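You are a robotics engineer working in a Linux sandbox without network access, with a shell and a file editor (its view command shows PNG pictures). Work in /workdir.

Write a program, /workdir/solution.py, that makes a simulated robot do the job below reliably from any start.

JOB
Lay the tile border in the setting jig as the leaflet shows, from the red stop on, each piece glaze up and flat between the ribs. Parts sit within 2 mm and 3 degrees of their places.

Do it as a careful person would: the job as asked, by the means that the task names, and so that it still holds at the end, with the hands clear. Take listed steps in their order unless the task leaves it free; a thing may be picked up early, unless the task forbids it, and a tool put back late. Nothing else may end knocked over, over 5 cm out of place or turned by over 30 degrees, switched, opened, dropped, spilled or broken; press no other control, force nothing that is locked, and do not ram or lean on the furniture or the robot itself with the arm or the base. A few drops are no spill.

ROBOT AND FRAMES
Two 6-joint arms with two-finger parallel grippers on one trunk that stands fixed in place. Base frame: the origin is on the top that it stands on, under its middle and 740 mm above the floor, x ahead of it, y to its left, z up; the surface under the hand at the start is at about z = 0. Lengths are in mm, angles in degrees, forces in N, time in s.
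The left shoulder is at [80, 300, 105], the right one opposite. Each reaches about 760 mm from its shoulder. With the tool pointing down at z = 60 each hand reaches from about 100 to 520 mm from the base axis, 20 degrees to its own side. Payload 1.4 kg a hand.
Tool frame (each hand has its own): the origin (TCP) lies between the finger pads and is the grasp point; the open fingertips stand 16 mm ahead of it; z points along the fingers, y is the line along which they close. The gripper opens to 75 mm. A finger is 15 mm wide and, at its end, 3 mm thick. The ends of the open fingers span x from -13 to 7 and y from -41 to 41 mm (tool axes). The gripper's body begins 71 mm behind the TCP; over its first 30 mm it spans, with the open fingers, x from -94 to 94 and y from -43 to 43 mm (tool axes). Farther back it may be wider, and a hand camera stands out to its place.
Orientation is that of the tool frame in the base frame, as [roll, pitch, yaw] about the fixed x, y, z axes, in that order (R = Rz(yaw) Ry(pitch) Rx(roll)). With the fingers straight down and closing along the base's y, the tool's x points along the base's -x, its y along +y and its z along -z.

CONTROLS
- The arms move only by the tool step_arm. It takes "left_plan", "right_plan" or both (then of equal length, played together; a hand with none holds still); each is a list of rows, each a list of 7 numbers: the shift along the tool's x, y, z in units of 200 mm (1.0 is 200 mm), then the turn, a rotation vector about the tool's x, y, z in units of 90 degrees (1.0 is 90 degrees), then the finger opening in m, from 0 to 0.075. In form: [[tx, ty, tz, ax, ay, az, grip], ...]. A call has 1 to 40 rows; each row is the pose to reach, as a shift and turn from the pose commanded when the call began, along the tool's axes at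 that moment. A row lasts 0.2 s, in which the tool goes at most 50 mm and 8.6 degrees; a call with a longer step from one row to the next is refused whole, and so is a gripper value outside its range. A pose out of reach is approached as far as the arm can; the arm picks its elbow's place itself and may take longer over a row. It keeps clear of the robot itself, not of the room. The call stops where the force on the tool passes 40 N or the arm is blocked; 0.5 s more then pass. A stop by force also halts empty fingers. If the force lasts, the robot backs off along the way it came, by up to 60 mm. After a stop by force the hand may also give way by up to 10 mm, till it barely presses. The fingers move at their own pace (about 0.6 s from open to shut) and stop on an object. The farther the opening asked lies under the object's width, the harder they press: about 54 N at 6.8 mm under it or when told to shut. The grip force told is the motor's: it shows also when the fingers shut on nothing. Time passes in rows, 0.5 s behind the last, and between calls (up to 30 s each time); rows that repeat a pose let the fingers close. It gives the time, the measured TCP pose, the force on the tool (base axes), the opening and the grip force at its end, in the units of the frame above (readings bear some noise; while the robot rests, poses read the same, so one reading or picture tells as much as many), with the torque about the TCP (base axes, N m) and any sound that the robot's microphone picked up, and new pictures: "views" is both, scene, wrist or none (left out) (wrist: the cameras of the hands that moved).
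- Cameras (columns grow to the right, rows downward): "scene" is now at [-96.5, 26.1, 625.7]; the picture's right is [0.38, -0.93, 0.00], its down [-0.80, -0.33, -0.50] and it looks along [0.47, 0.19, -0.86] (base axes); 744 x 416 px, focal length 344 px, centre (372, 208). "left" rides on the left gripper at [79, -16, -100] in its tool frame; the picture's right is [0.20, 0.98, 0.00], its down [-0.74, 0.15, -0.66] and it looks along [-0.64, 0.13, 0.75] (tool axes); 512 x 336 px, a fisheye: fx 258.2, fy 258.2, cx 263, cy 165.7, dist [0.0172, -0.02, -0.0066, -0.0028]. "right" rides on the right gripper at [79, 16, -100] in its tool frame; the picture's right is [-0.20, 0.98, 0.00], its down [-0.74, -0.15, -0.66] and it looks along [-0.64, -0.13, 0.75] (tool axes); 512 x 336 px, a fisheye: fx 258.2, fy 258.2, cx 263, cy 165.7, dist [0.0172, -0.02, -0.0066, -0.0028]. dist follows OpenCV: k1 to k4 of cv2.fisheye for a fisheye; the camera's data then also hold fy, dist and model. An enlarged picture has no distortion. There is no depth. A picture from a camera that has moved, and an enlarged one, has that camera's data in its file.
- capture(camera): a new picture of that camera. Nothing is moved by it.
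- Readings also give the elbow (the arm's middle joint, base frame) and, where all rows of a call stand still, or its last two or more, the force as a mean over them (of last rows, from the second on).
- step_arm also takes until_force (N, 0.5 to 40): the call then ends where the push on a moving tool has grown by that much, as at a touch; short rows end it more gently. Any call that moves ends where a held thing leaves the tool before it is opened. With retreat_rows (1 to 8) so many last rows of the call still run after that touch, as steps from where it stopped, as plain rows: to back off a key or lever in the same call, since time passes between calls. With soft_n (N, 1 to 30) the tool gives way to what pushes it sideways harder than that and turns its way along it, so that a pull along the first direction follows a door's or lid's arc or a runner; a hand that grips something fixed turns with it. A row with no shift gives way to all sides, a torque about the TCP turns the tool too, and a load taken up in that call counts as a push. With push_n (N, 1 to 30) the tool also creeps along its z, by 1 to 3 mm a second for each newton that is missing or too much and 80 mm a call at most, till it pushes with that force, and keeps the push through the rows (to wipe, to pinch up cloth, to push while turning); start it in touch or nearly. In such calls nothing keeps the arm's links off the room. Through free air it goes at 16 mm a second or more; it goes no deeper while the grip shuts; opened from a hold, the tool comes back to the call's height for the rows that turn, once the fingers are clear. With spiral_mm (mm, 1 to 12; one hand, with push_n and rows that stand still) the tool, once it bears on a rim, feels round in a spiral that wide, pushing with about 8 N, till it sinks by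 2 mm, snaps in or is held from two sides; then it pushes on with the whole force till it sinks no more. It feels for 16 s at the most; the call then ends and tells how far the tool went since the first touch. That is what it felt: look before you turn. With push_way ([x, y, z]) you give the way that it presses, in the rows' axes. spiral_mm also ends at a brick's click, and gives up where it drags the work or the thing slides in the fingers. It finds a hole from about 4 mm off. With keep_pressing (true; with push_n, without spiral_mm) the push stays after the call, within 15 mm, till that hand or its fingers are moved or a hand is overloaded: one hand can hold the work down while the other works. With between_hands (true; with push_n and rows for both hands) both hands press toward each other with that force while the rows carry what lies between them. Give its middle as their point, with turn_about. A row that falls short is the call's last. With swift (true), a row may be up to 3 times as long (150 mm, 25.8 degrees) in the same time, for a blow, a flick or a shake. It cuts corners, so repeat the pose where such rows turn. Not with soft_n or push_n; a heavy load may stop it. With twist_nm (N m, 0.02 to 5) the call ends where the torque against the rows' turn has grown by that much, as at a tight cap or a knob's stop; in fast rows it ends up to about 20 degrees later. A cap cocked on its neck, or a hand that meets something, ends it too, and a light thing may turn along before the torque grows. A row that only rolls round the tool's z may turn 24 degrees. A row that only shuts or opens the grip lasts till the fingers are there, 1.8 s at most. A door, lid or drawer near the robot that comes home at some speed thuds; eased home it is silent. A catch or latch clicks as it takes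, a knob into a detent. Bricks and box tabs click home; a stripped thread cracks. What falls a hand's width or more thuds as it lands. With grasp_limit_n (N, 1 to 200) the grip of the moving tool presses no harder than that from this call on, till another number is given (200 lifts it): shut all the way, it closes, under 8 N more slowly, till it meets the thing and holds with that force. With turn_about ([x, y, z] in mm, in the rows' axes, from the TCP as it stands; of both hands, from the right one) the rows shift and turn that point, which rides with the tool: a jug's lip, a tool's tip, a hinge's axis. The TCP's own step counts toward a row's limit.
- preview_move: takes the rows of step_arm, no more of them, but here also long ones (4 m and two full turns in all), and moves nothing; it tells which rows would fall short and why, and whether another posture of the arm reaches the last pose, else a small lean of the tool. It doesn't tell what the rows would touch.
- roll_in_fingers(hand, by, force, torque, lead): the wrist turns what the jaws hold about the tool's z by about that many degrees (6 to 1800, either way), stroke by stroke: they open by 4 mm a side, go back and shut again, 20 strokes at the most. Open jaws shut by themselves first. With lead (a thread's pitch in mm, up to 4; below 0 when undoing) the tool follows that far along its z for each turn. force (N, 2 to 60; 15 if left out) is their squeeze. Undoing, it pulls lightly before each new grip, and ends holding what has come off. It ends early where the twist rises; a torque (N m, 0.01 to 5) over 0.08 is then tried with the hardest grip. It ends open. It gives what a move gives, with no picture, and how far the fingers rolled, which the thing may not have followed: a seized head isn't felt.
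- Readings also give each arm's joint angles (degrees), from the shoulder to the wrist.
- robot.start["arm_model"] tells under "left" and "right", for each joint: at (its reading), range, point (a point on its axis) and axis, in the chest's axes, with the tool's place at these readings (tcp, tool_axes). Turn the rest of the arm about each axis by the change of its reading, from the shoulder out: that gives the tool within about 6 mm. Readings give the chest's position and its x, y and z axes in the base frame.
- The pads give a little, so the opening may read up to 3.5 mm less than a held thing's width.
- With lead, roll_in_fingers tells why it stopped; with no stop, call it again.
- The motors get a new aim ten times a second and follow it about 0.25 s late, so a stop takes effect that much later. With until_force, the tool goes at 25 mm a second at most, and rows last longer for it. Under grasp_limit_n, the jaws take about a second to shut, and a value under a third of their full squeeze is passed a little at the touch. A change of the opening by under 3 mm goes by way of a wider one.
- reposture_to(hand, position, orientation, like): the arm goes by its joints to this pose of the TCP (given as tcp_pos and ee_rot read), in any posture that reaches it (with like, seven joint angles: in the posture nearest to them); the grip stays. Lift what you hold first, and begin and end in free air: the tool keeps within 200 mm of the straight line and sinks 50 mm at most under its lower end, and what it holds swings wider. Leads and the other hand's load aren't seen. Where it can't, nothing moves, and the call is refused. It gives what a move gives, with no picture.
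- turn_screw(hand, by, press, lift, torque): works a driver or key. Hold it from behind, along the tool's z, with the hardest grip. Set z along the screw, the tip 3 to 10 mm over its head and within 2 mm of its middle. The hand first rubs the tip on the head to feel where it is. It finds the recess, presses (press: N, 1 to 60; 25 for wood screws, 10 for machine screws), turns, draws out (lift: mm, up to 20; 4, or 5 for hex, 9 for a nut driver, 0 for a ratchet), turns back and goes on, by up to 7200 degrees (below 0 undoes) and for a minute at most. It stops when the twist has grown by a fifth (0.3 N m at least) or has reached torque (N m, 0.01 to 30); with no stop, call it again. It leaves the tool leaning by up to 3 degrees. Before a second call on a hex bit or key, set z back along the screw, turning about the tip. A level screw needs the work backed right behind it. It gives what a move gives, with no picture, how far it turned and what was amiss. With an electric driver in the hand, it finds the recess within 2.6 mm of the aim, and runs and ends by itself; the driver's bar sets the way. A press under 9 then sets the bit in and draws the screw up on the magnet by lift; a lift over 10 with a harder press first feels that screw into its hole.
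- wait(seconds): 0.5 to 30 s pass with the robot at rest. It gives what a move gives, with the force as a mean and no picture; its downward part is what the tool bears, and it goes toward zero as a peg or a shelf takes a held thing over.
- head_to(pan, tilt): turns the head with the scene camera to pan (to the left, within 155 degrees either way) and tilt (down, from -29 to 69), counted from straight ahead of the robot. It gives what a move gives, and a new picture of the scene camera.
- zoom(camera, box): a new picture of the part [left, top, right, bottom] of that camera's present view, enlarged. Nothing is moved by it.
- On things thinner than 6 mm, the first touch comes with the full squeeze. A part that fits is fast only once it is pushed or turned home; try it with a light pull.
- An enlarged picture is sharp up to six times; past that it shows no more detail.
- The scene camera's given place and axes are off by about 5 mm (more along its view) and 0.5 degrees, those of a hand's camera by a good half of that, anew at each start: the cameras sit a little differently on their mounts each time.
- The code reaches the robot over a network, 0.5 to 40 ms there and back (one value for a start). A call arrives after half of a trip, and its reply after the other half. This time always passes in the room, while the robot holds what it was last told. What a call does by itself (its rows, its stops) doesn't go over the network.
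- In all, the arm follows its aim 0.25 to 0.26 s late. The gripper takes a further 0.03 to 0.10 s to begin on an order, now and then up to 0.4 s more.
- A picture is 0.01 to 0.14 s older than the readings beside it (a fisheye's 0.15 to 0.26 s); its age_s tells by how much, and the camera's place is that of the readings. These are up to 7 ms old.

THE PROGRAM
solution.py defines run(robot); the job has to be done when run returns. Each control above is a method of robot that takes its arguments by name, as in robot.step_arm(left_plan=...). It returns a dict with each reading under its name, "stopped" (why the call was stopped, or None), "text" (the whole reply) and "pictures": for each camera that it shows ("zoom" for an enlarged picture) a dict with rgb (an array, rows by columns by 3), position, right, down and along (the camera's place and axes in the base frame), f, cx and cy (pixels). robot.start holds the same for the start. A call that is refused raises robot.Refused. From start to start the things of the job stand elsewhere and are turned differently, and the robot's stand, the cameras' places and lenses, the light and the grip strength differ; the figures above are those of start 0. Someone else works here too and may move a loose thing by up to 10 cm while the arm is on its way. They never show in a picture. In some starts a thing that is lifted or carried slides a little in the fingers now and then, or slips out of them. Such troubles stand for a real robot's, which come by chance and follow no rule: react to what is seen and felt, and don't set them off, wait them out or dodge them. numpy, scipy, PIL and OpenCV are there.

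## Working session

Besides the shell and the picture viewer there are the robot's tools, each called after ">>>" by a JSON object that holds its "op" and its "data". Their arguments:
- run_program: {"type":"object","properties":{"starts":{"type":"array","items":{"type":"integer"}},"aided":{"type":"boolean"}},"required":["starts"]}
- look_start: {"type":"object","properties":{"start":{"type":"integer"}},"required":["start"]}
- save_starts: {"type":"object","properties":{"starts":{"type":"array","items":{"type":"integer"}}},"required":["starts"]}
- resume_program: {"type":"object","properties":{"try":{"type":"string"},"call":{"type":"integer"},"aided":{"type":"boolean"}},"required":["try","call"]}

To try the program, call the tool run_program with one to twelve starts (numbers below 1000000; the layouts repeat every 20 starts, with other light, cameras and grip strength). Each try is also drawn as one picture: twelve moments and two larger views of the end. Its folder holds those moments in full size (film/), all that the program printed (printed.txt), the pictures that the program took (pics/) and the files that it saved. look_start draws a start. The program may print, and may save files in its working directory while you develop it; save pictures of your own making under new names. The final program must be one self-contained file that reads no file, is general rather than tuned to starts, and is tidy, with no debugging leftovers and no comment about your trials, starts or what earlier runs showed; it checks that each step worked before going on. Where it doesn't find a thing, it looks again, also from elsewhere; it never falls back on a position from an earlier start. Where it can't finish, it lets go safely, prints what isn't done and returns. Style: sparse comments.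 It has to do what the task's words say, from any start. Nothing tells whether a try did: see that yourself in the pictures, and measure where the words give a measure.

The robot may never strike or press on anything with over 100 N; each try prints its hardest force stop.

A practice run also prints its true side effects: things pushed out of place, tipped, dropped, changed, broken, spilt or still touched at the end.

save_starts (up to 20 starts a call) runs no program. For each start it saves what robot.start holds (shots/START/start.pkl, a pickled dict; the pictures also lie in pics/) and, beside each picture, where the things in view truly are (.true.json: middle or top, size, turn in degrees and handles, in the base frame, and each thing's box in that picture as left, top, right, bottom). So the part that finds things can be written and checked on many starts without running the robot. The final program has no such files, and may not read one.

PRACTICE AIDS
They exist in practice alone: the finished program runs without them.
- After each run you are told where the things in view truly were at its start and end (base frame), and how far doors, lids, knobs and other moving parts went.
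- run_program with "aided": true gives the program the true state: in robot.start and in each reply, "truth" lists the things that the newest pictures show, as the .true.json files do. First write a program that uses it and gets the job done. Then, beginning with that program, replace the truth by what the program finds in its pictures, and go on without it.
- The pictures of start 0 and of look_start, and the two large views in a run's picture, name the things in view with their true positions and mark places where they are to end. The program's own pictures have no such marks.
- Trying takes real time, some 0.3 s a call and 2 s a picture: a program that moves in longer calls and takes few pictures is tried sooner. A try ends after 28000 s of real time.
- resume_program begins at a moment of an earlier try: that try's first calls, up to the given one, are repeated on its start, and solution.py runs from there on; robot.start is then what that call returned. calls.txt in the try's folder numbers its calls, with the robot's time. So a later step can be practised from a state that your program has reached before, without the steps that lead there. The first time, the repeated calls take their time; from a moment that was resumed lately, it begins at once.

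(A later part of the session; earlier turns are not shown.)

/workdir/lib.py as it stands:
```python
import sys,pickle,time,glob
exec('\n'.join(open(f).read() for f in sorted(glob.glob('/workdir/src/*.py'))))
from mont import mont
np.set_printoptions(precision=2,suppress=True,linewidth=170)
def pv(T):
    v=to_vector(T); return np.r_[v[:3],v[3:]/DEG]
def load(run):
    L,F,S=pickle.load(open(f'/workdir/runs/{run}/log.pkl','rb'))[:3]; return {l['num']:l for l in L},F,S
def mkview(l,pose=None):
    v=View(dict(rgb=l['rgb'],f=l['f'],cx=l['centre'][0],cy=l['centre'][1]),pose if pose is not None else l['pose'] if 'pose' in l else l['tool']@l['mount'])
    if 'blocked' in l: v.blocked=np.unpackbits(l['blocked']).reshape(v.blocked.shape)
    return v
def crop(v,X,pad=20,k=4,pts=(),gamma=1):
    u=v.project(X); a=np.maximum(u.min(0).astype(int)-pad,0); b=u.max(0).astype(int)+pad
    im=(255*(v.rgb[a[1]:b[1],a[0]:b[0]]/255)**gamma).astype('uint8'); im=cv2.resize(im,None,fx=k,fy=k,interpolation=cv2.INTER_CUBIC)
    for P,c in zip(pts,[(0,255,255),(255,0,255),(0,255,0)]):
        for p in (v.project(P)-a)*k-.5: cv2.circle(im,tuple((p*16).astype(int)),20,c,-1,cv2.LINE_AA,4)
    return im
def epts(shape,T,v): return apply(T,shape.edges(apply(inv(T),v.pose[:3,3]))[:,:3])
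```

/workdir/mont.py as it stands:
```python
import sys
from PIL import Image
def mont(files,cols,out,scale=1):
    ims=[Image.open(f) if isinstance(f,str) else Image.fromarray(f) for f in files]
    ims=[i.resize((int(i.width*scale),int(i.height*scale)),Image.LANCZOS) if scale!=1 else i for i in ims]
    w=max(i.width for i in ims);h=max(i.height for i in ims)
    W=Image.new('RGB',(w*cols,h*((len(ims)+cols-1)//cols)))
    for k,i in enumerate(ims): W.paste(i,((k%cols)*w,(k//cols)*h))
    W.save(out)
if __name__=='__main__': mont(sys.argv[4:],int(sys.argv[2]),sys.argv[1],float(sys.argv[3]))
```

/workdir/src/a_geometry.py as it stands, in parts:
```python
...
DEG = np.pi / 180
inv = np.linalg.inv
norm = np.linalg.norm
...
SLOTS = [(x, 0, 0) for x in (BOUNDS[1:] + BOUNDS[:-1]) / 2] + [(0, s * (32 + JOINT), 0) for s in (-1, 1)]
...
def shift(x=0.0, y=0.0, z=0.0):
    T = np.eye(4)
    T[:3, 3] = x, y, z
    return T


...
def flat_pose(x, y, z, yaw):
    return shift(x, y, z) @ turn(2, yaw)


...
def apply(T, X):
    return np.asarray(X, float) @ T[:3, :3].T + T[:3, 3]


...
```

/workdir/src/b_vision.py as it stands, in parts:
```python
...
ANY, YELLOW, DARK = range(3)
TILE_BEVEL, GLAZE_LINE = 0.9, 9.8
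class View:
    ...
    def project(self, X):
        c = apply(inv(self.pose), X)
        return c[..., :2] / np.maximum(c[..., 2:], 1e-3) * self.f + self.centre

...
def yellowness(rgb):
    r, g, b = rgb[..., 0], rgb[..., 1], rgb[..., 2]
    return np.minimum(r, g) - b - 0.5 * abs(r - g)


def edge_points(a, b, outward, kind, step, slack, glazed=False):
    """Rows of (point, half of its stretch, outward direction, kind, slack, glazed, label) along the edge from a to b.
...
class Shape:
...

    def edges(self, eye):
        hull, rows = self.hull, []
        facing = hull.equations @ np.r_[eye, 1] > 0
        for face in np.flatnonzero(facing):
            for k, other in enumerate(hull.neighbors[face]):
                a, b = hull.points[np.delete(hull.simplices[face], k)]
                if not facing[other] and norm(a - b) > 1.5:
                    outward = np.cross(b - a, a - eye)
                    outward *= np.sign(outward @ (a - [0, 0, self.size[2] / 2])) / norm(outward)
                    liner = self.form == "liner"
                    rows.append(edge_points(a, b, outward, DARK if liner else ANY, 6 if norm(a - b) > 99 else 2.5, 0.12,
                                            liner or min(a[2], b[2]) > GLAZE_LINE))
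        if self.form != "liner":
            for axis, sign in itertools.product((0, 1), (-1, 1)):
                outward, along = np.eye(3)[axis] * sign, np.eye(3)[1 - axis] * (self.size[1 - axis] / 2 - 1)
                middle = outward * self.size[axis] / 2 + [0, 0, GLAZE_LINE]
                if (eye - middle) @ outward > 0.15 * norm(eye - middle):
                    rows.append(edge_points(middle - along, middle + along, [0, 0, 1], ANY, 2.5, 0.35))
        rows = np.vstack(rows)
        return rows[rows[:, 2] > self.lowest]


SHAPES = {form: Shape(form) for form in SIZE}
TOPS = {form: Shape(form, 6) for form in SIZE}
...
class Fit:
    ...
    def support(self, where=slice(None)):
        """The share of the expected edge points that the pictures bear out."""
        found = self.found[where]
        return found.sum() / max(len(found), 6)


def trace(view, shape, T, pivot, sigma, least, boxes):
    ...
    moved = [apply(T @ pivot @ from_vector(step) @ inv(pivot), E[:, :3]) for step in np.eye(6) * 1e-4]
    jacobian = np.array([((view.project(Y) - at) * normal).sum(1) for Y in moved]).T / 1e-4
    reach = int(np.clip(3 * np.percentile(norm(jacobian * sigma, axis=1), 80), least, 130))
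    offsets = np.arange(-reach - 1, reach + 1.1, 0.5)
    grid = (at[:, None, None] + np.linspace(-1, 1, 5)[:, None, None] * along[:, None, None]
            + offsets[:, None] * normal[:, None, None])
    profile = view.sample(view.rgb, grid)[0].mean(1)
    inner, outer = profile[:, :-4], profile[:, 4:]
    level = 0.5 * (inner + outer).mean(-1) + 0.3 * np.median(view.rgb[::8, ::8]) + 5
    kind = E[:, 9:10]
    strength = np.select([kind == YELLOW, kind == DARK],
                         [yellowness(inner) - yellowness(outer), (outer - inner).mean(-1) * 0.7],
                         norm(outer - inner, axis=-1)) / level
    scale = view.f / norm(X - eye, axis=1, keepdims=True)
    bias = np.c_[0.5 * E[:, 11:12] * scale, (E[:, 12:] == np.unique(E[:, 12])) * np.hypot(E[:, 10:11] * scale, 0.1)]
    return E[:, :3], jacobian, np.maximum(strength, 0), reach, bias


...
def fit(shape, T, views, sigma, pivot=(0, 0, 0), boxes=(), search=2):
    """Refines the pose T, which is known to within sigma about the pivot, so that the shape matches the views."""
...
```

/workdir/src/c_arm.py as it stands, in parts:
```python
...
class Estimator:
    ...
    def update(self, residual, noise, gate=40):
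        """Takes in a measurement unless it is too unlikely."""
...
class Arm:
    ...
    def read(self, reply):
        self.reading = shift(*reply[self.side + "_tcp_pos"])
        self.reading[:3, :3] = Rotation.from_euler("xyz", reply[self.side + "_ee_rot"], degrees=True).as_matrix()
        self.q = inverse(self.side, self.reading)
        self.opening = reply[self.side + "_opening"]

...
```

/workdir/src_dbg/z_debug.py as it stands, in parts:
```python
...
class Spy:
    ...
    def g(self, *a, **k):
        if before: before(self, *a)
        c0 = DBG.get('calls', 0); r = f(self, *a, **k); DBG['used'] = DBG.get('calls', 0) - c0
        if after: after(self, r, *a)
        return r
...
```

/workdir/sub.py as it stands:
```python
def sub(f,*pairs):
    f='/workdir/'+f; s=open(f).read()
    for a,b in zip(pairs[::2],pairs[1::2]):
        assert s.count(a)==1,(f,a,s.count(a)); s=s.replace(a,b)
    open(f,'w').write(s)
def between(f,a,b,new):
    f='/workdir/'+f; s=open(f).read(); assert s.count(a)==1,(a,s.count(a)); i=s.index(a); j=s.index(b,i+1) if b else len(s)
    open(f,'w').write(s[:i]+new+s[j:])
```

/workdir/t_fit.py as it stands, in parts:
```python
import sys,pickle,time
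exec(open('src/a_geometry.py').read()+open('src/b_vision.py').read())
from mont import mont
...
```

View /workdir/v/m.png

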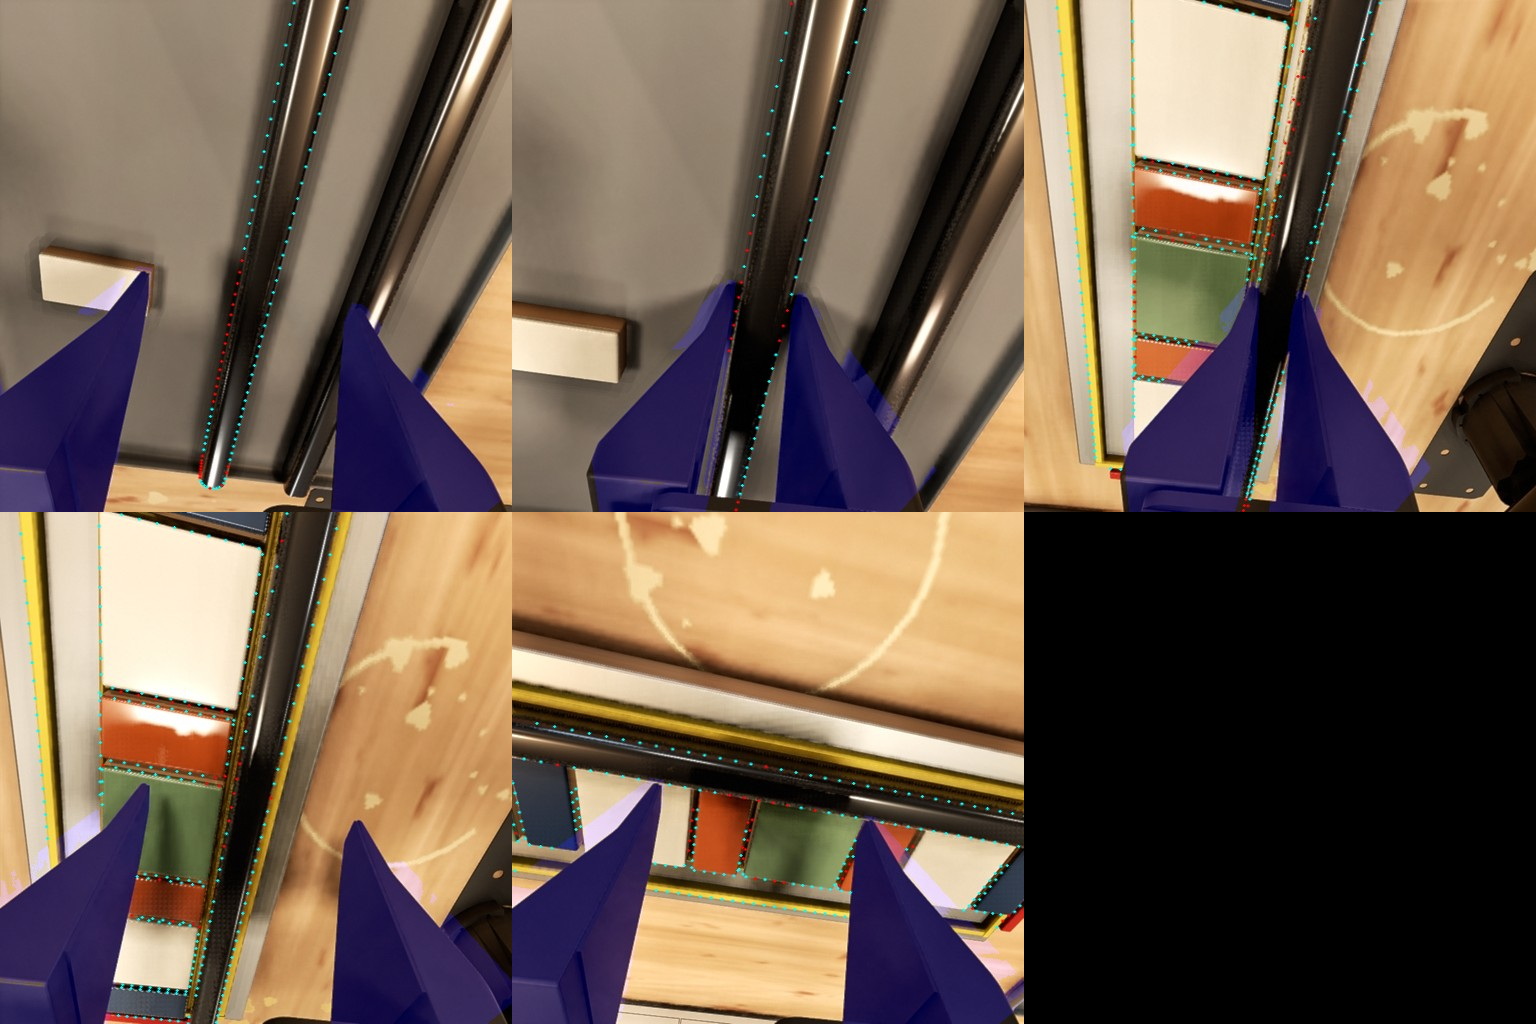

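View /workdir/v/m2.png

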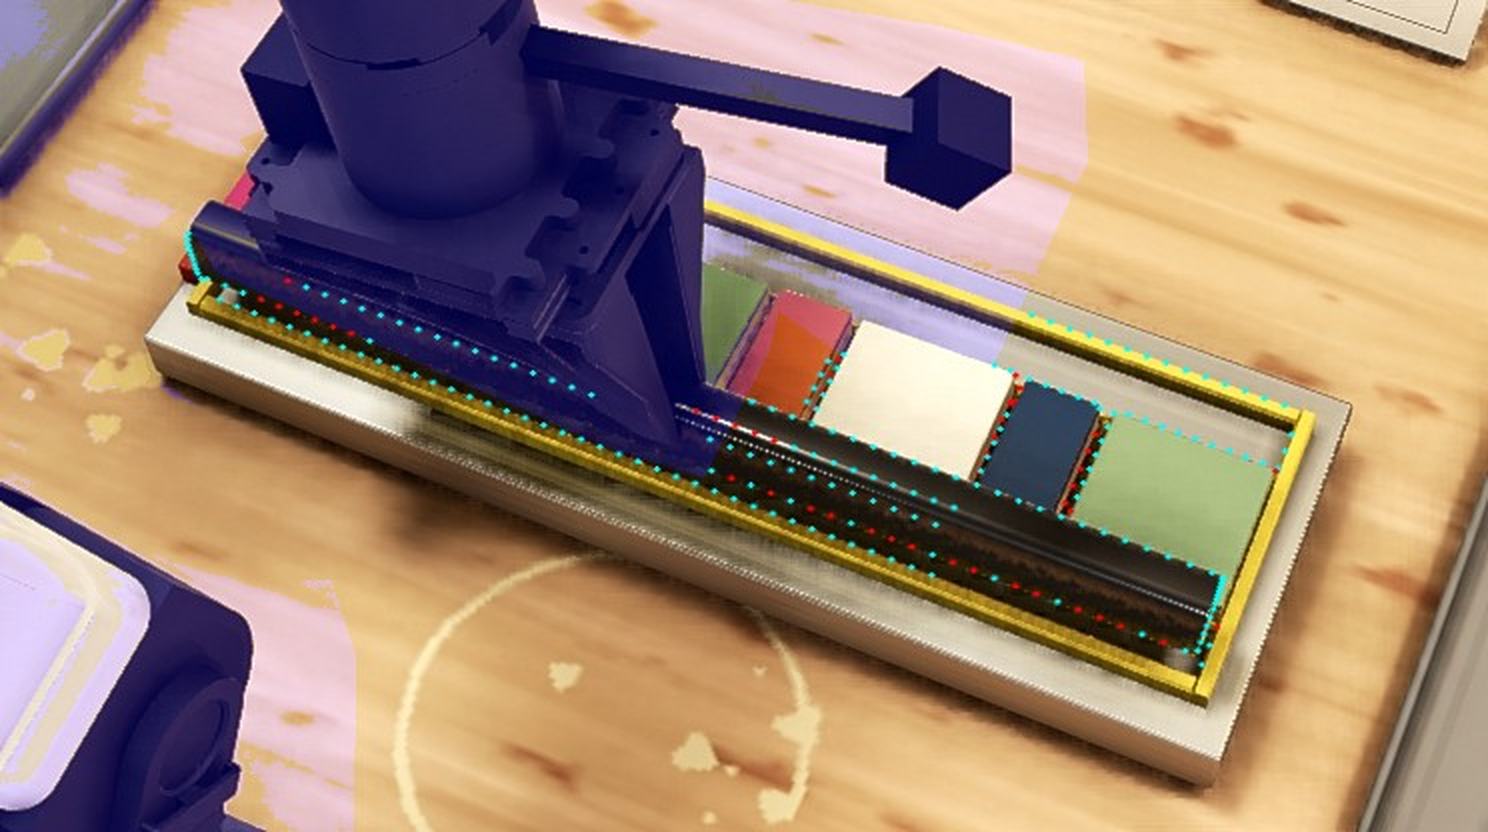

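```bash
cd /workdir && awk '/PICK call 94/{f=1} f{print} /EXAMINE/{if(f)exit}' runs/017_start9/dbg.txt | cut -c1-150 | head -40; awk '/PICK call 344/{f=1} f{print} /PICK call 366/{if(f)exit}' runs/017_start9/dbg.txt | cut -c1-150; cat runs/017_start*/dbg.txt | grep -E "inspect|grasped" | grep -v liner | awk '{print}' | cut -c1-125 | head -36
```

```text
[230] PICK call 94 left white square [247.49 -65.55   4.  ] spin -90 tilt 0
[258]    fit#20 square sup 0.99/102 [-3.11 -4.56 -1.75  0.11 -0.07 -0.06]
[261]   settle True 1 [-0.46  0.77 -2.26 -0.05 -0.24 -0.08]
[263]   touch 1.6 1
[263]    fit#21 square sup 0.96/102 [-0.08 -0.2  -0.64  0.19 -0.09  0.06]
[264]   settle True 1 [-0.37  0.2  -0.54 -0.04 -0.26 -0.2 ]
[266] grasped 47.0 hold [ 0.38  0.    1.23 -0.    0.26  0.  ]
[271]    fit#22 square sup 0.94/80 [ 0.12  0.5   0.08 -0.01  0.07  0.1 ]
[271]    fit#22 square sup 0.94/79 [-0.48  1.3   1.08  1.71 -0.31  0.33]
[271]    fit#22 jig sup 0.99/77 [ 0.63 -0.38  0.17  0.02  0.13  0.21]
[271]    fit#22 square sup 0.94/80 [0.12 0.49 0.08 0.   0.07 0.1 ]
[271]    fit#22 square sup 0.94/79 [-0.48  1.29  1.07  1.72 -0.31  0.33]
[271]   inspect [ 0.64 -1.2  22.28 -0.11  0.55  0.24] tips 5.2 TRUE white square tile [-0.32 -1.43] z[45.0, 57.0] tilt 1
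[275]   settle True 2 [-0.42 -0.73  1.55  0.23 -0.02  0.27]
[275]    fit#23 square sup 0.96/80 [ 0.29  0.35 -0.18 -0.12 -0.06  0.22]
[275]    fit#23 square sup 0.94/80 [ 0.35  0.28 -0.3  -0.29 -0.28  0.34]
[275]    fit#23 jig sup 1.00/79 [-0.01 -0.08  0.19 -0.01  0.12  0.  ]
[275]    fit#23 square sup 0.96/80 [ 0.29  0.35 -0.18 -0.12 -0.05  0.22]
[275]    fit#23 square sup 0.96/80 [ 0.36  0.25 -0.37 -0.27 -0.23  0.32]
[275]   inspect [-0.71 -0.33 13.1  -0.13  0.11 -0.13] tips 5.4 TRUE white square tile [0.62 0.34] z[36.0, 48.0] tilt 0
[276]   settle True 1 [-0.35 -0.71  1.4   0.11 -0.03  0.13]
[281]   settle True 4 [-0.28  0.26  0.5  -0.18 -0.11 -0.27]
[285]   sink 3 [ 0.69  1.03 -1.75 -0.35  0.4  -0.34]
[289]    fit#24 jig sup 0.99/77 [-0.95 -0.21 -0.06  0.06  0.16 -0.26]
[296]    fit#25 jig sup 0.95/114 [ 0.54  0.58 -0.52 -0.16  0.07  0.04]
[296]    fit#24 square sup 0.91/158 [ 0.39  2.79  1.14  3.92  0.19 -0.89]
[296]   EXAMINE [ 0.39  3.    1.14  3.92  0.19 -0.89] [3.43 2.87] TRUE white square tile [ 2.38 -0.6 ] z[22.0, 38.0] tilt 5
[670] PICK call 344 left green square [276.6  600.99   4.  ] spin 90 tilt 8
[679]    fit#62 square sup 0.99/102 [-3.94  3.25 -0.3   0.05  0.02 -0.16]
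[683]   settle True 2 [ 0.58 -0.06  0.17 -0.16 -0.02 -0.1 ]
[685]   touch 0.8 1
[685]    fit#63 square sup 0.94/97 [-0.17 -0.29 -0.31  0.03 -0.01 -0.17]
[689]   settle True 3 [-0.94 -0.49 -1.5   0.13 -0.23  0.36]
[691] grasped 46.9 hold [ 1.05 -0.    2.19  0.    0.23 -0.  ]
[693] STOPPED step_arm 356 stopped in row 6 (left hand): the held thing left the tool; the commanded pose is now the measured one
[693] TROUBLE the green square is not in the fingers call 356 pic 63
[704] survey jig [379.31 189.91] 29 far 558 black liner 372,-174,4; black liner 372,-120,4; white narrow 337,-49,4; grey square 466,598,4; green squar
[704] PICK call 366 left green square [276.04 598.52   4.  ] spin 0 tilt 8
[164] grasped 47.1 hold [-0.03  0.    0.43  0.   -0.05  0.  ]
[170]   inspect [-2.05 -2.46 23.17  0.23  0.23 -0.53] tips 4.7 TRUE blue narrow tile [2.4 2. ] z[46.0, 58.0] tilt 1
[173]   inspect [-1.98 -1.08 15.98  0.17 -1.54  0.02] tips 2.8 TRUE blue narrow tile [1.4 0. ] z[37.0, 49.0] tilt 0
[213] grasped 46.9 hold [-0.41  0.    1.12  0.    0.14 -0.  ]
[219]   inspect [ 1.75  0.15 23.1   0.26 -0.28  0.24] tips 5.5 TRUE white square tile [0.5 2. ] z[45.0, 58.0] tilt 1
[221]   inspect [-0.31 -1.09 14.97  0.09 -0.3  -0.09] tips 5.5 TRUE white square tile [1.5 0. ] z[37.0, 50.0] tilt 1
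[261] grasped 47.0 hold [ 0.47  0.    0.45  0.   -0.01  0.  ]
[266]   inspect [ 1.15 -1.03 23.72 -0.35 -0.08 -0.23] tips 4.6 TRUE orange narrow tile [-0.4  1. ] z[46.0, 59.0] tilt 0
[270]   inspect [ 0.64  0.4  14.25  0.22 -0.01 -0.21] tips 4.7 TRUE orange narrow tile [-0.4  0. ] z[37.0, 49.0] tilt 0
[306] grasped 47.0 hold [-0.03  0.    0.33  0.    0.04  0.  ]
[314]   inspect [ 1.51 -2.08 22.79  0.17  1.09 -0.16] tips 4.7 TRUE green square tile [-1.3  2. ] z[46.0, 58.0] tilt 0
[316]   inspect [ 0.24  0.22 15.3  -0.09 -0.33 -0.3 ] tips 4.7 TRUE green square tile [0.7 0. ] z[38.0, 51.0] tilt 1
[352] grasped 46.8 hold [0.41 0.   1.11 0.   0.08 0.  ]
[357]   inspect [ 0.68 -0.07 23.12  0.28 -0.41 -0.08] tips 7.2 TRUE orange narrow tile [-1.2  0. ] z[45.0, 58.0] tilt 1
[359]   inspect [ 0.62 -0.06 14.84  0.2  -0.29 -0.17] tips 7.4 TRUE orange narrow tile [-1.2  0. ] z[37.0, 50.0] tilt 0
[393] grasped 47.1 hold [-0.63  0.   -0.69  0.   -0.04 -0.  ]
[400]   inspect [-0.56 -0.35 22.18  0.79  0.44  0.1 ] tips 3.7 TRUE white square tile [-0.1 -1. ] z[45.0, 57.0] tilt 0
[403]   inspect [-0.98 -0.08 14.59 -1.65  0.26 -0.21] tips 3.0 TRUE white square tile [-0.1 -1. ] z[36.0, 49.0] tilt 1
[441] grasped 46.7 hold [ 0.9  -0.    2.66  0.    0.18  0.  ]
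[446]   inspect [ 2.81 -1.15 22.18 -0.01 -0.4   0.26] tips 8.1 TRUE blue narrow tile [-3.  1.] z[45.0, 57.0] tilt 0
[449]   inspect [ 0.9  -0.36 14.32  0.19  0.05  0.36] tips 8.2 TRUE blue narrow tile [-1.  0.] z[37.0, 49.0] tilt 0
[489] grasped 47.0 hold [ 0.21  0.    0.93  0.   -0.08  0.  ]
[498]   inspect [-0.13 -0.93 21.02 -0.29 -0.02 -0.03] tips 4.6 TRUE green square tile [-0.9 -1. ] z[44.0, 56.0] tilt 0
[501]   inspect [-0.46 -0.91 14.22 -0.21 -0.04 -0.08] tips 4.9 TRUE green square tile [-0.9 -1. ] z[37.0, 49.0] tilt 0
[540] grasped 15.5 hold [0.56 0.   0.85 0.   0.11 0.  ]
[654] grasped 15.7 hold [-0.28 -0.   -0.67  0.    0.11 -0.  ]
[721] grasped 15.6 hold [-0.05 -0.    1.85 -0.    0.17 -0.  ]
[759] grasped 15.2 hold [ 0.08  0.    1.88 -0.   -0.09 -0.  ]
[848] grasped 15.6 hold [-0.12  0.    0.82  0.   -0.39  0.  ]
[976] grasped 15.7 hold [-0.8   0.    1.96  0.    0.01  0.  ]
[1061] grasped 15.4 hold [-0.89  0.    1.95  0.    0.14  0.  ]
[1149] grasped 15.5 hold [ 0.82  0.   -0.21  0.    0.35  0.  ]
[1219] grasped 15.6 hold [-0.46  0.    1.   -0.    0.12 -0.  ]
[1264] grasped 15.5 hold [-0.13  0.    1.05 -0.    0.08 -0.  ]
[1301] grasped 15.4 hold [-1.17  0.    2.1   0.    0.05  0.  ]
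[1340] grasped 15.3 hold [-0.59 -0.    1.49  0.    0.12  0.  ]
```

```bash
cd /workdir && python - <<'E'
exec(open('sub.py').read())
between('src/b_vision.py','''                    liner = self.form == "liner"''','''        if self.form != "liner":
            for axis''','''                    rows.append(edge_points(a, b, outward, *self.look_of(a, b)))
''')
sub('src/b_vision.py','''    def edges(self, eye):
        hull, rows''','''    def look_of(self, a, b):
        """Kind, step, slack and glaze of an edge. A liner's flat sides mirror their surroundings, so its foot is vague."""
        if self.form != "liner":
            return ANY, 2.5, 0.12, min(a[2], b[2]) > GLAZE_LINE
        lengthwise = norm(a - b) > 99
        return (DARK, 12, 1.5, False) if lengthwise and a[2] == 0 else (DARK, 8 if lengthwise else 1.4, 0.12, True)

    def edges(self, eye):
        hull, rows''',
'''    level = 0.5 * (inner + outer).mean(-1) + 0.3 * np.median(view.rgb[::8, ::8]) + 5
''','''    typical = np.median(view.rgb[::8, ::8])
    level = 0.5 * (inner + outer).mean(-1) + 0.3 * typical + 5
    black = 1 - np.tanh(profile.max(-1) / (0.45 * typical))
''','''                         [yellowness(inner) - yellowness(outer), (outer - inner).mean(-1) * 0.7],
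                         norm(outer - inner, axis=-1)) / level
''','''                         [(yellowness(inner) - yellowness(outer)) / level, (black[:, :-4] - black[:, 4:]) * 0.7],
                         norm(outer - inner, axis=-1) / level)
''')
E
cat > t_liner.py <<'E'
exec(open('/workdir/lib.py').read())
rng=np.random.default_rng(0)
def truth(tr,slot):
    J=[t for t in tr if 'jig' in t['name']][0]; J=flat_pose(*J['centre'][:2],0,J['yaw']*DEG)
    t=min([t for t in tr if 'liner' in t['name']],key=lambda t:norm(apply(J,SLOTS[slot])[:2]-t['centre'][:2]))
    return np.r_[(apply(inv(J),t['centre'])-SLOTS[slot])[:2],t['foot_top_z'][0]-22,t['foot_top_z'][1]-44]
def draw(v,F):
    im=v.rgb.astype('uint8')
    for u,ok in zip(v.project(apply(F.pose,F.points)),F.found):
        if abs(u).max()<3000: cv2.circle(im,tuple(((u-.5)*16).astype(int)),14,(0,255,255) if ok else (255,0,0),-1,cv2.LINE_AA,4)
    return im
for run in sys.argv[2:]:
    L,F,S=load(run); L.update({s['num']:s for s in S if 'num' in s}); done=set()
    for f in F:
        if f[1]!='liner' or len(f[4])<2 or f[0] in done: continue
        done.add(f[0]); exam=f[2]==6
        if exam!=(sys.argv[1]=='e'): continue
        V=[]
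        for n,p in f[4]:
            l=dict(L[n]); b=l.pop('blocked'); v=mkview(l,p); v.blocked=b if b.ndim==2 else np.unpackbits(b).reshape(512,512); V.append(v)
        J=np.eye(4) if exam else [g for g in F if g[0]==f[0] and g[1]=='jig'][-1][-1]
        slot=8+int((inv(J)@f[3])[1,3]>0)
        if exam: R=fit(TOPS['liner'],f[3],V,f[5],boxes=f[7])
        else:
            if len(done)%3: continue
            R=fit(SHAPES['liner'],f[3]@shift(rng.normal()*2),V,np.array([4,.4,.8,.5*DEG,1.2*DEG,.4*DEG]),search=3)
        E=apply(inv(J)@R.pose,[(-154,0,0),(154,0,0)])-SLOTS[slot]; E=E[np.argsort(E[:,0])]
        print(f[0],'sup %.2f'%R.support(),'x %.1f'%E[:,0].mean(),'y',E[:,1],'z',E[:,2],'TRUE',truth(L[f[0]]['truth'],slot),'ends',R.found[abs(R.points[:,0])>153.9].sum(),(abs(R.points[:,0])>153.9).sum())
        for (n,_),v in zip(f[4],V): cv2.imwrite(f'v/l{run[-1]}_{n}.jpg',draw(v,R)[...,::-1])
E
python t_liner.py i 017_start0 017_start9 | head -44; python t_liner.py e 017_start0 017_start9
```

```text
67 sup 0.81 x -2.7 y [ 0.6  -0.82] z [15.91 14.6 ] TRUE [-3.   0.4 13.  17. ] ends 29 36
79 sup 0.78 x 0.5 y [-0.25  1.09] z [14.48 16.42] TRUE [ 0.   0.4 13.  14. ] ends 34 39
94 sup 0.80 x -6.0 y [-0.51  0.35] z [15.76 14.43] TRUE [-6.   0.4 13.  16. ] ends 30 35
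100 sup 0.76 x -12.4 y [-1.47 -0.25] z [17.92 11.93] TRUE [-12.   -0.6   9.   19. ] ends 23 27
114 sup 0.81 x -0.8 y [-1.73 -0.98] z [14.46 12.51] TRUE [ 0.  -1.4 11.  15. ] ends 20 23
126 sup 0.93 x -0.7 y [-0.51 -0.27] z [14.54 11.62] TRUE [-1.  -0.4 10.  13. ] ends 20 23
132 sup 0.86 x 0.8 y [ 0.36 -0.57] z [12.31 19.17] TRUE [ 1.   0.6 11.  18. ] ends 17 23
88 sup 0.94 x 3.1 y [-0.57  2.77] z [ 7.55 21.03] TRUE [ 0.93  0.93 10.   15.  ] ends 21 22
94 sup 0.84 x 1.0 y [ 0.38 -0.78] z [14.88 15.1 ] TRUE [ 1.34 -0.42 13.   14.  ] ends 22 22
103 sup 0.78 x -0.4 y [-0.47  0.12] z [15.13 12.36] TRUE [-0.01 -0.84 11.   14.  ] ends 22 22
109 sup 0.70 x 3.2 y [1.2  2.21] z [13.72 13.56] TRUE [ 4.98  2.17  9.   14.  ] ends 13 22
115 sup 0.81 x -0.4 y [1.51 2.17] z [13.57 14.06] TRUE [-0.84  1.87 12.   13.  ] ends 17 22
127 sup 0.82 x -0.6 y [3.8  1.94] z [28.94 32.75] TRUE [-1.72  2.34 32.   32.  ] ends 19 22
133 sup 0.83 x 1.8 y [-1.4   0.03] z [10.08 14.1 ] TRUE [ 3.11 -1.36  9.   14.  ] ends 19 22
139 sup 0.85 x 9.1 y [0.45 0.4 ] z [10.96 13.83] TRUE [10.75  0.24  9.   15.  ] ends 22 22
151 sup 0.68 x -2.5 y [ 0.65 -1.67] z [18.69 11.21] TRUE [ 2.22 -0.89 11.   17.  ] ends 16 22
166 sup 0.83 x 1.3 y [-1.02  0.14] z [13.38 11.99] TRUE [ 2.69 -0.01 12.   12.  ] ends 20 22
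172 sup 0.85 x 1.0 y [-0.02  0.13] z [12.22 15.33] TRUE [ 1.81  0.46 12.   15.  ] ends 20 22
178 sup 0.70 x -0.5 y [0.45 2.63] z [14.86 14.44] TRUE [ 0.04  1.4  14.   14.  ] ends 22 22
187 sup 0.73 x -1.7 y [0.79 2.72] z [15.07  9.43] TRUE [-1.31  0.99 11.   15.  ] ends 21 22
193 sup 0.91 x 3.3 y [-1.02  0.17] z [11.88 20.82] TRUE [ 2.69 -0.01 12.   18.  ] ends 22 22
199 sup 0.69 x -2.5 y [1.17 1.97] z [18.54 11.66] TRUE [-2.19  1.46 12.   18.  ] ends 20 22
208 sup 0.80 x -2.1 y [ 0.25 -2.42] z [29.44 32.56] TRUE [-3.6  -1.19 31.   32.  ] ends 19 22
214 sup 0.74 x 2.8 y [1.15 0.91] z [ 8.91 12.25] TRUE [ 3.16  0.87 10.   12.  ] ends 17 22
220 sup 0.80 x 2.5 y [0.98 1.29] z [12.73 14.51] TRUE [ 5.4   0.82  8.   13.  ] ends 21 22
226 sup 0.77 x -6.0 y [3.42 0.5 ] z [12.87  8.22] TRUE [1.4  1.81 6.   7.  ] ends 14 22
73 sup 0.77 x 0.0 y [ 0.9  -0.11] z [ 0.71 -2.78] TRUE [0.  0.4 0.  0. ] ends 0 5
81 sup 0.64 x -0.5 y [1.89 0.42] z [-1.4 -4.6] TRUE [0.  0.4 0.  0. ] ends 1 10
85 sup 0.65 x -0.4 y [1.28 0.56] z [-0.67 -3.99] TRUE [0.  0.4 0.  0. ] ends 1 10
102 sup 0.85 x -0.0 y [ 0.65 -0.45] z [ 0.69 -3.3 ] TRUE [ 0.  -0.6  0.   0. ] ends 0 0
116 sup 0.68 x -0.0 y [ 1.32 -1.33] z [-0.86 -0.38] TRUE [0.  0.6 0.  0. ] ends 0 0
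120 sup 0.69 x -0.0 y [ 2.07 -1.79] z [-2.51  0.44] TRUE [0.  0.6 0.  0. ] ends 0 0
124 sup 0.71 x 0.0 y [ 1.73 -1.6 ] z [-1.26 -0.  ] TRUE [0.  0.6 0.  0. ] ends 0 0
128 sup 0.47 x 0.0 y [ 1.32 -1.11] z [-0.97 -0.18] TRUE [0.  0.6 0.  0. ] ends 0 0
134 sup 0.87 x -0.0 y [-0.91 -1.05] z [3.01 0.13] TRUE [0.  0.6 0.  0. ] ends 0 0
76 sup 1.00 x -0.0 y [0.18 0.75] z [3.13 3.05] TRUE [0.46 0.05 0.   0.  ] ends 0 0
82 sup 0.98 x -0.0 y [0.3  0.24] z [2.09 1.93] TRUE [0.46 0.05 0.   0.  ] ends 0 0
90 sup 1.00 x 0.0 y [-0.05  0.4 ] z [2.73 1.83] TRUE [0.46 0.05 0.   0.  ] ends 0 0
105 sup 0.98 x -0.0 y [-0.33  0.3 ] z [2.81 1.96] TRUE [0.46 0.05 0.   0.  ] ends 0 0
113 sup 1.00 x -0.0 y [-0.55  0.41] z [2.24 1.93] TRUE [0.46 0.05 0.   0.  ] ends 0 0
131 sup 0.75 x 1.6 y [-0.82 -0.59] z [0.61 6.44] TRUE [ 2.69 -0.01  0.    7.  ] ends 7 12
135 sup 0.79 x -0.1 y [0.54 2.11] z [3.73 4.73] TRUE [0.46 0.05 0.   0.  ] ends 7 17
141 sup 0.78 x -0.2 y [1.   1.81] z [4.8 4.7] TRUE [-0.01 -0.84  0.    0.  ] ends 7 17
145 sup 0.78 x -0.2 y [1.2  1.71] z [5.84 4.72] TRUE [-0.01 -0.84  0.    0.  ] ends 7 17
160 sup 0.74 x -0.1 y [0.14 2.06] z [4.15 3.95] TRUE [0.46 0.05 0.   0.  ] ends 7 17
170 sup 0.72 x -0.2 y [0.44 1.73] z [4.61 3.9 ] TRUE [0.46 0.05 0.   0.  ] ends 3 17
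174 sup 0.77 x -0.1 y [0.76 1.93] z [4.67 4.53] TRUE [-0.43  0.52  0.    0.  ] ends 5 17
180 sup 0.77 x -0.0 y [0.76 1.58] z [4.98 4.14] TRUE [0.46 0.05 0.   0.  ] ends 6 17
189 sup 0.60 x -0.0 y [-0.97  0.81] z [0.57 5.9 ] TRUE [1.81 0.46 0.   7.  ] ends 0 17
212 sup 0.74 x -0.0 y [ 0.18 -0.28] z [ 2.26 -0.48] TRUE [0.46 0.05 0.   0.  ] ends 7 17
216 sup 0.79 x -0.3 y [1.05 1.64] z [4.57 4.68] TRUE [0.46 0.05 0.   0.  ] ends 7 17
224 sup 0.79 x -0.2 y [1.1  1.69] z [5.59 4.61] TRUE [0.46 0.05 0.   0.  ] ends 7 17
```

```bash
cd /workdir && ls && wc -l src/*.py src_dbg/*.py && cat build.sh && cat src/a_geometry.py
```

```text
ba.py
ba2.py
build.sh
dev.py
elib.py
exp1.py
exp10.py
exp11.py
exp2.py
exp3.py
exp4.py
exp5.py
exp6.py
exp7.py
exp8.py
exp9.py
fingers.pkl
jigfits.pkl
jigfits2.pkl
jigfits3.pkl
jigfits4.pkl
kfit.py
kfit2.py
kfit3.py
kin.py
kin0.py
klib.py
lib.py
mont.py
obs.pkl
pics
pieces.pkl
runs
sdata.py
shots
solution.py
src
src_dbg
start0
sub.py
t_fit.py
t_liner.py
t_piece.py
t_plan.py
t_scene.py
tips.py
v
vis0.py
   88 src/a_geometry.py
  247 src/b_vision.py
  349 src/c_arm.py
  205 src/d_scene.py
  143 src/e_plan.py
  300 src/f_job.py
  100 src_dbg/z_debug.py
 1432 total
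#!/bin/bash
cd /workdir
python - "$@" <<'P'
import sys,glob
s='\n\n'.join(open(f).read().rstrip('\n')+'\n' for f in sorted(glob.glob('src/*.py')))
if sys.argv[1:]:
    s+=open('src_dbg/z_debug.py').read()
    for extra in sys.argv[2:]: s+='\n'+(open(extra).read() if extra.endswith('.py') else extra)+'\n'
open('solution.py','w').write(s); compile(s,'solution.py','exec')
P
"""Lays the tile border in the setting jig.

The head camera finds the jig and the pieces. Each arm calibrates itself on the jig's ribs, and the hand cameras
measure every grasp and every placement. Pieces out of the laying arm's reach are passed over by way of the table.
Lengths are in mm, angles in radians.
"""
import itertools
from dataclasses import dataclass

import cv2
import numpy as np
from scipy import ndimage
from scipy.linalg import block_diag
from scipy.spatial import ConvexHull
from scipy.spatial.transform import Rotation

DEG = np.pi / 180
inv = np.linalg.inv
norm = np.linalg.norm

# The leaflet's order from the red stop on; the two liners follow.
BORDER = [("blue", "narrow"), ("white", "square"), ("orange", "narrow"), ("green", "square"),
          ("orange", "narrow"), ("white", "square"), ("blue", "narrow"), ("green", "square"),
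          ("black", "liner"), ("black", "liner")]
SIZE = {"narrow": (23, 48, 12), "square": (48, 48, 12), "liner": (308, 16, 22)}
JOINT = 3.4
JIG_SIZE = (340, 124, 31)
JIG_FLOOR = 22.0
TRAY_FLOOR = 4.0
BOUNDS = np.cumsum([0] + [SIZE[form][0] + JOINT for _, form in BORDER[:8]])
BOUNDS = BOUNDS - BOUNDS[-1] / 2
SLOTS = [(x, 0, 0) for x in (BOUNDS[1:] + BOUNDS[:-1]) / 2] + [(0, s * (32 + JOINT), 0) for s in (-1, 1)]


# ---------------------------------------------------------------- geometry

def shift(x=0.0, y=0.0, z=0.0):
    T = np.eye(4)
    T[:3, 3] = x, y, z
    return T


def turn(axis, angle):
    T = np.eye(4)
    i, j = (axis + 1) % 3, (axis + 2) % 3
    T[i, i] = T[j, j] = np.cos(angle)
    T[j, i] = np.sin(angle)
    T[i, j] = -T[j, i]
    return T


def flat_pose(x, y, z, yaw):
    return shift(x, y, z) @ turn(2, yaw)


def from_vector(v):
    T = shift(*v[:3])
    T[:3, :3] = Rotation.from_rotvec(v[3:]).as_matrix()
    return T


def to_vector(T):
    return np.r_[T[:3, 3], Rotation.from_matrix(T[:3, :3]).as_rotvec()]


def apply(T, X):
    return np.asarray(X, float) @ T[:3, :3].T + T[:3, 3]


def yaw_of(T):
    return np.arctan2(T[1, 0], T[0, 0])


def tilt_of(T):
    return np.arccos(np.clip(T[2, 2], -1, 1))


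def spread(xy, z, tilt, yaw):
    """Standard deviations of a pose, the angles given in degrees."""
    return np.array([xy, xy, z, tilt * DEG, tilt * DEG, yaw * DEG])


def box_distance(T, size, X):
    """Distance, seen from above, from the points X to a box."""
    local = (np.asarray(X)[..., :2] - T[:2, 3]) @ turn(2, yaw_of(T))[:2, :2]
    return norm(np.maximum(abs(local) - np.array(size[:2]) / 2, 0), axis=-1)
```

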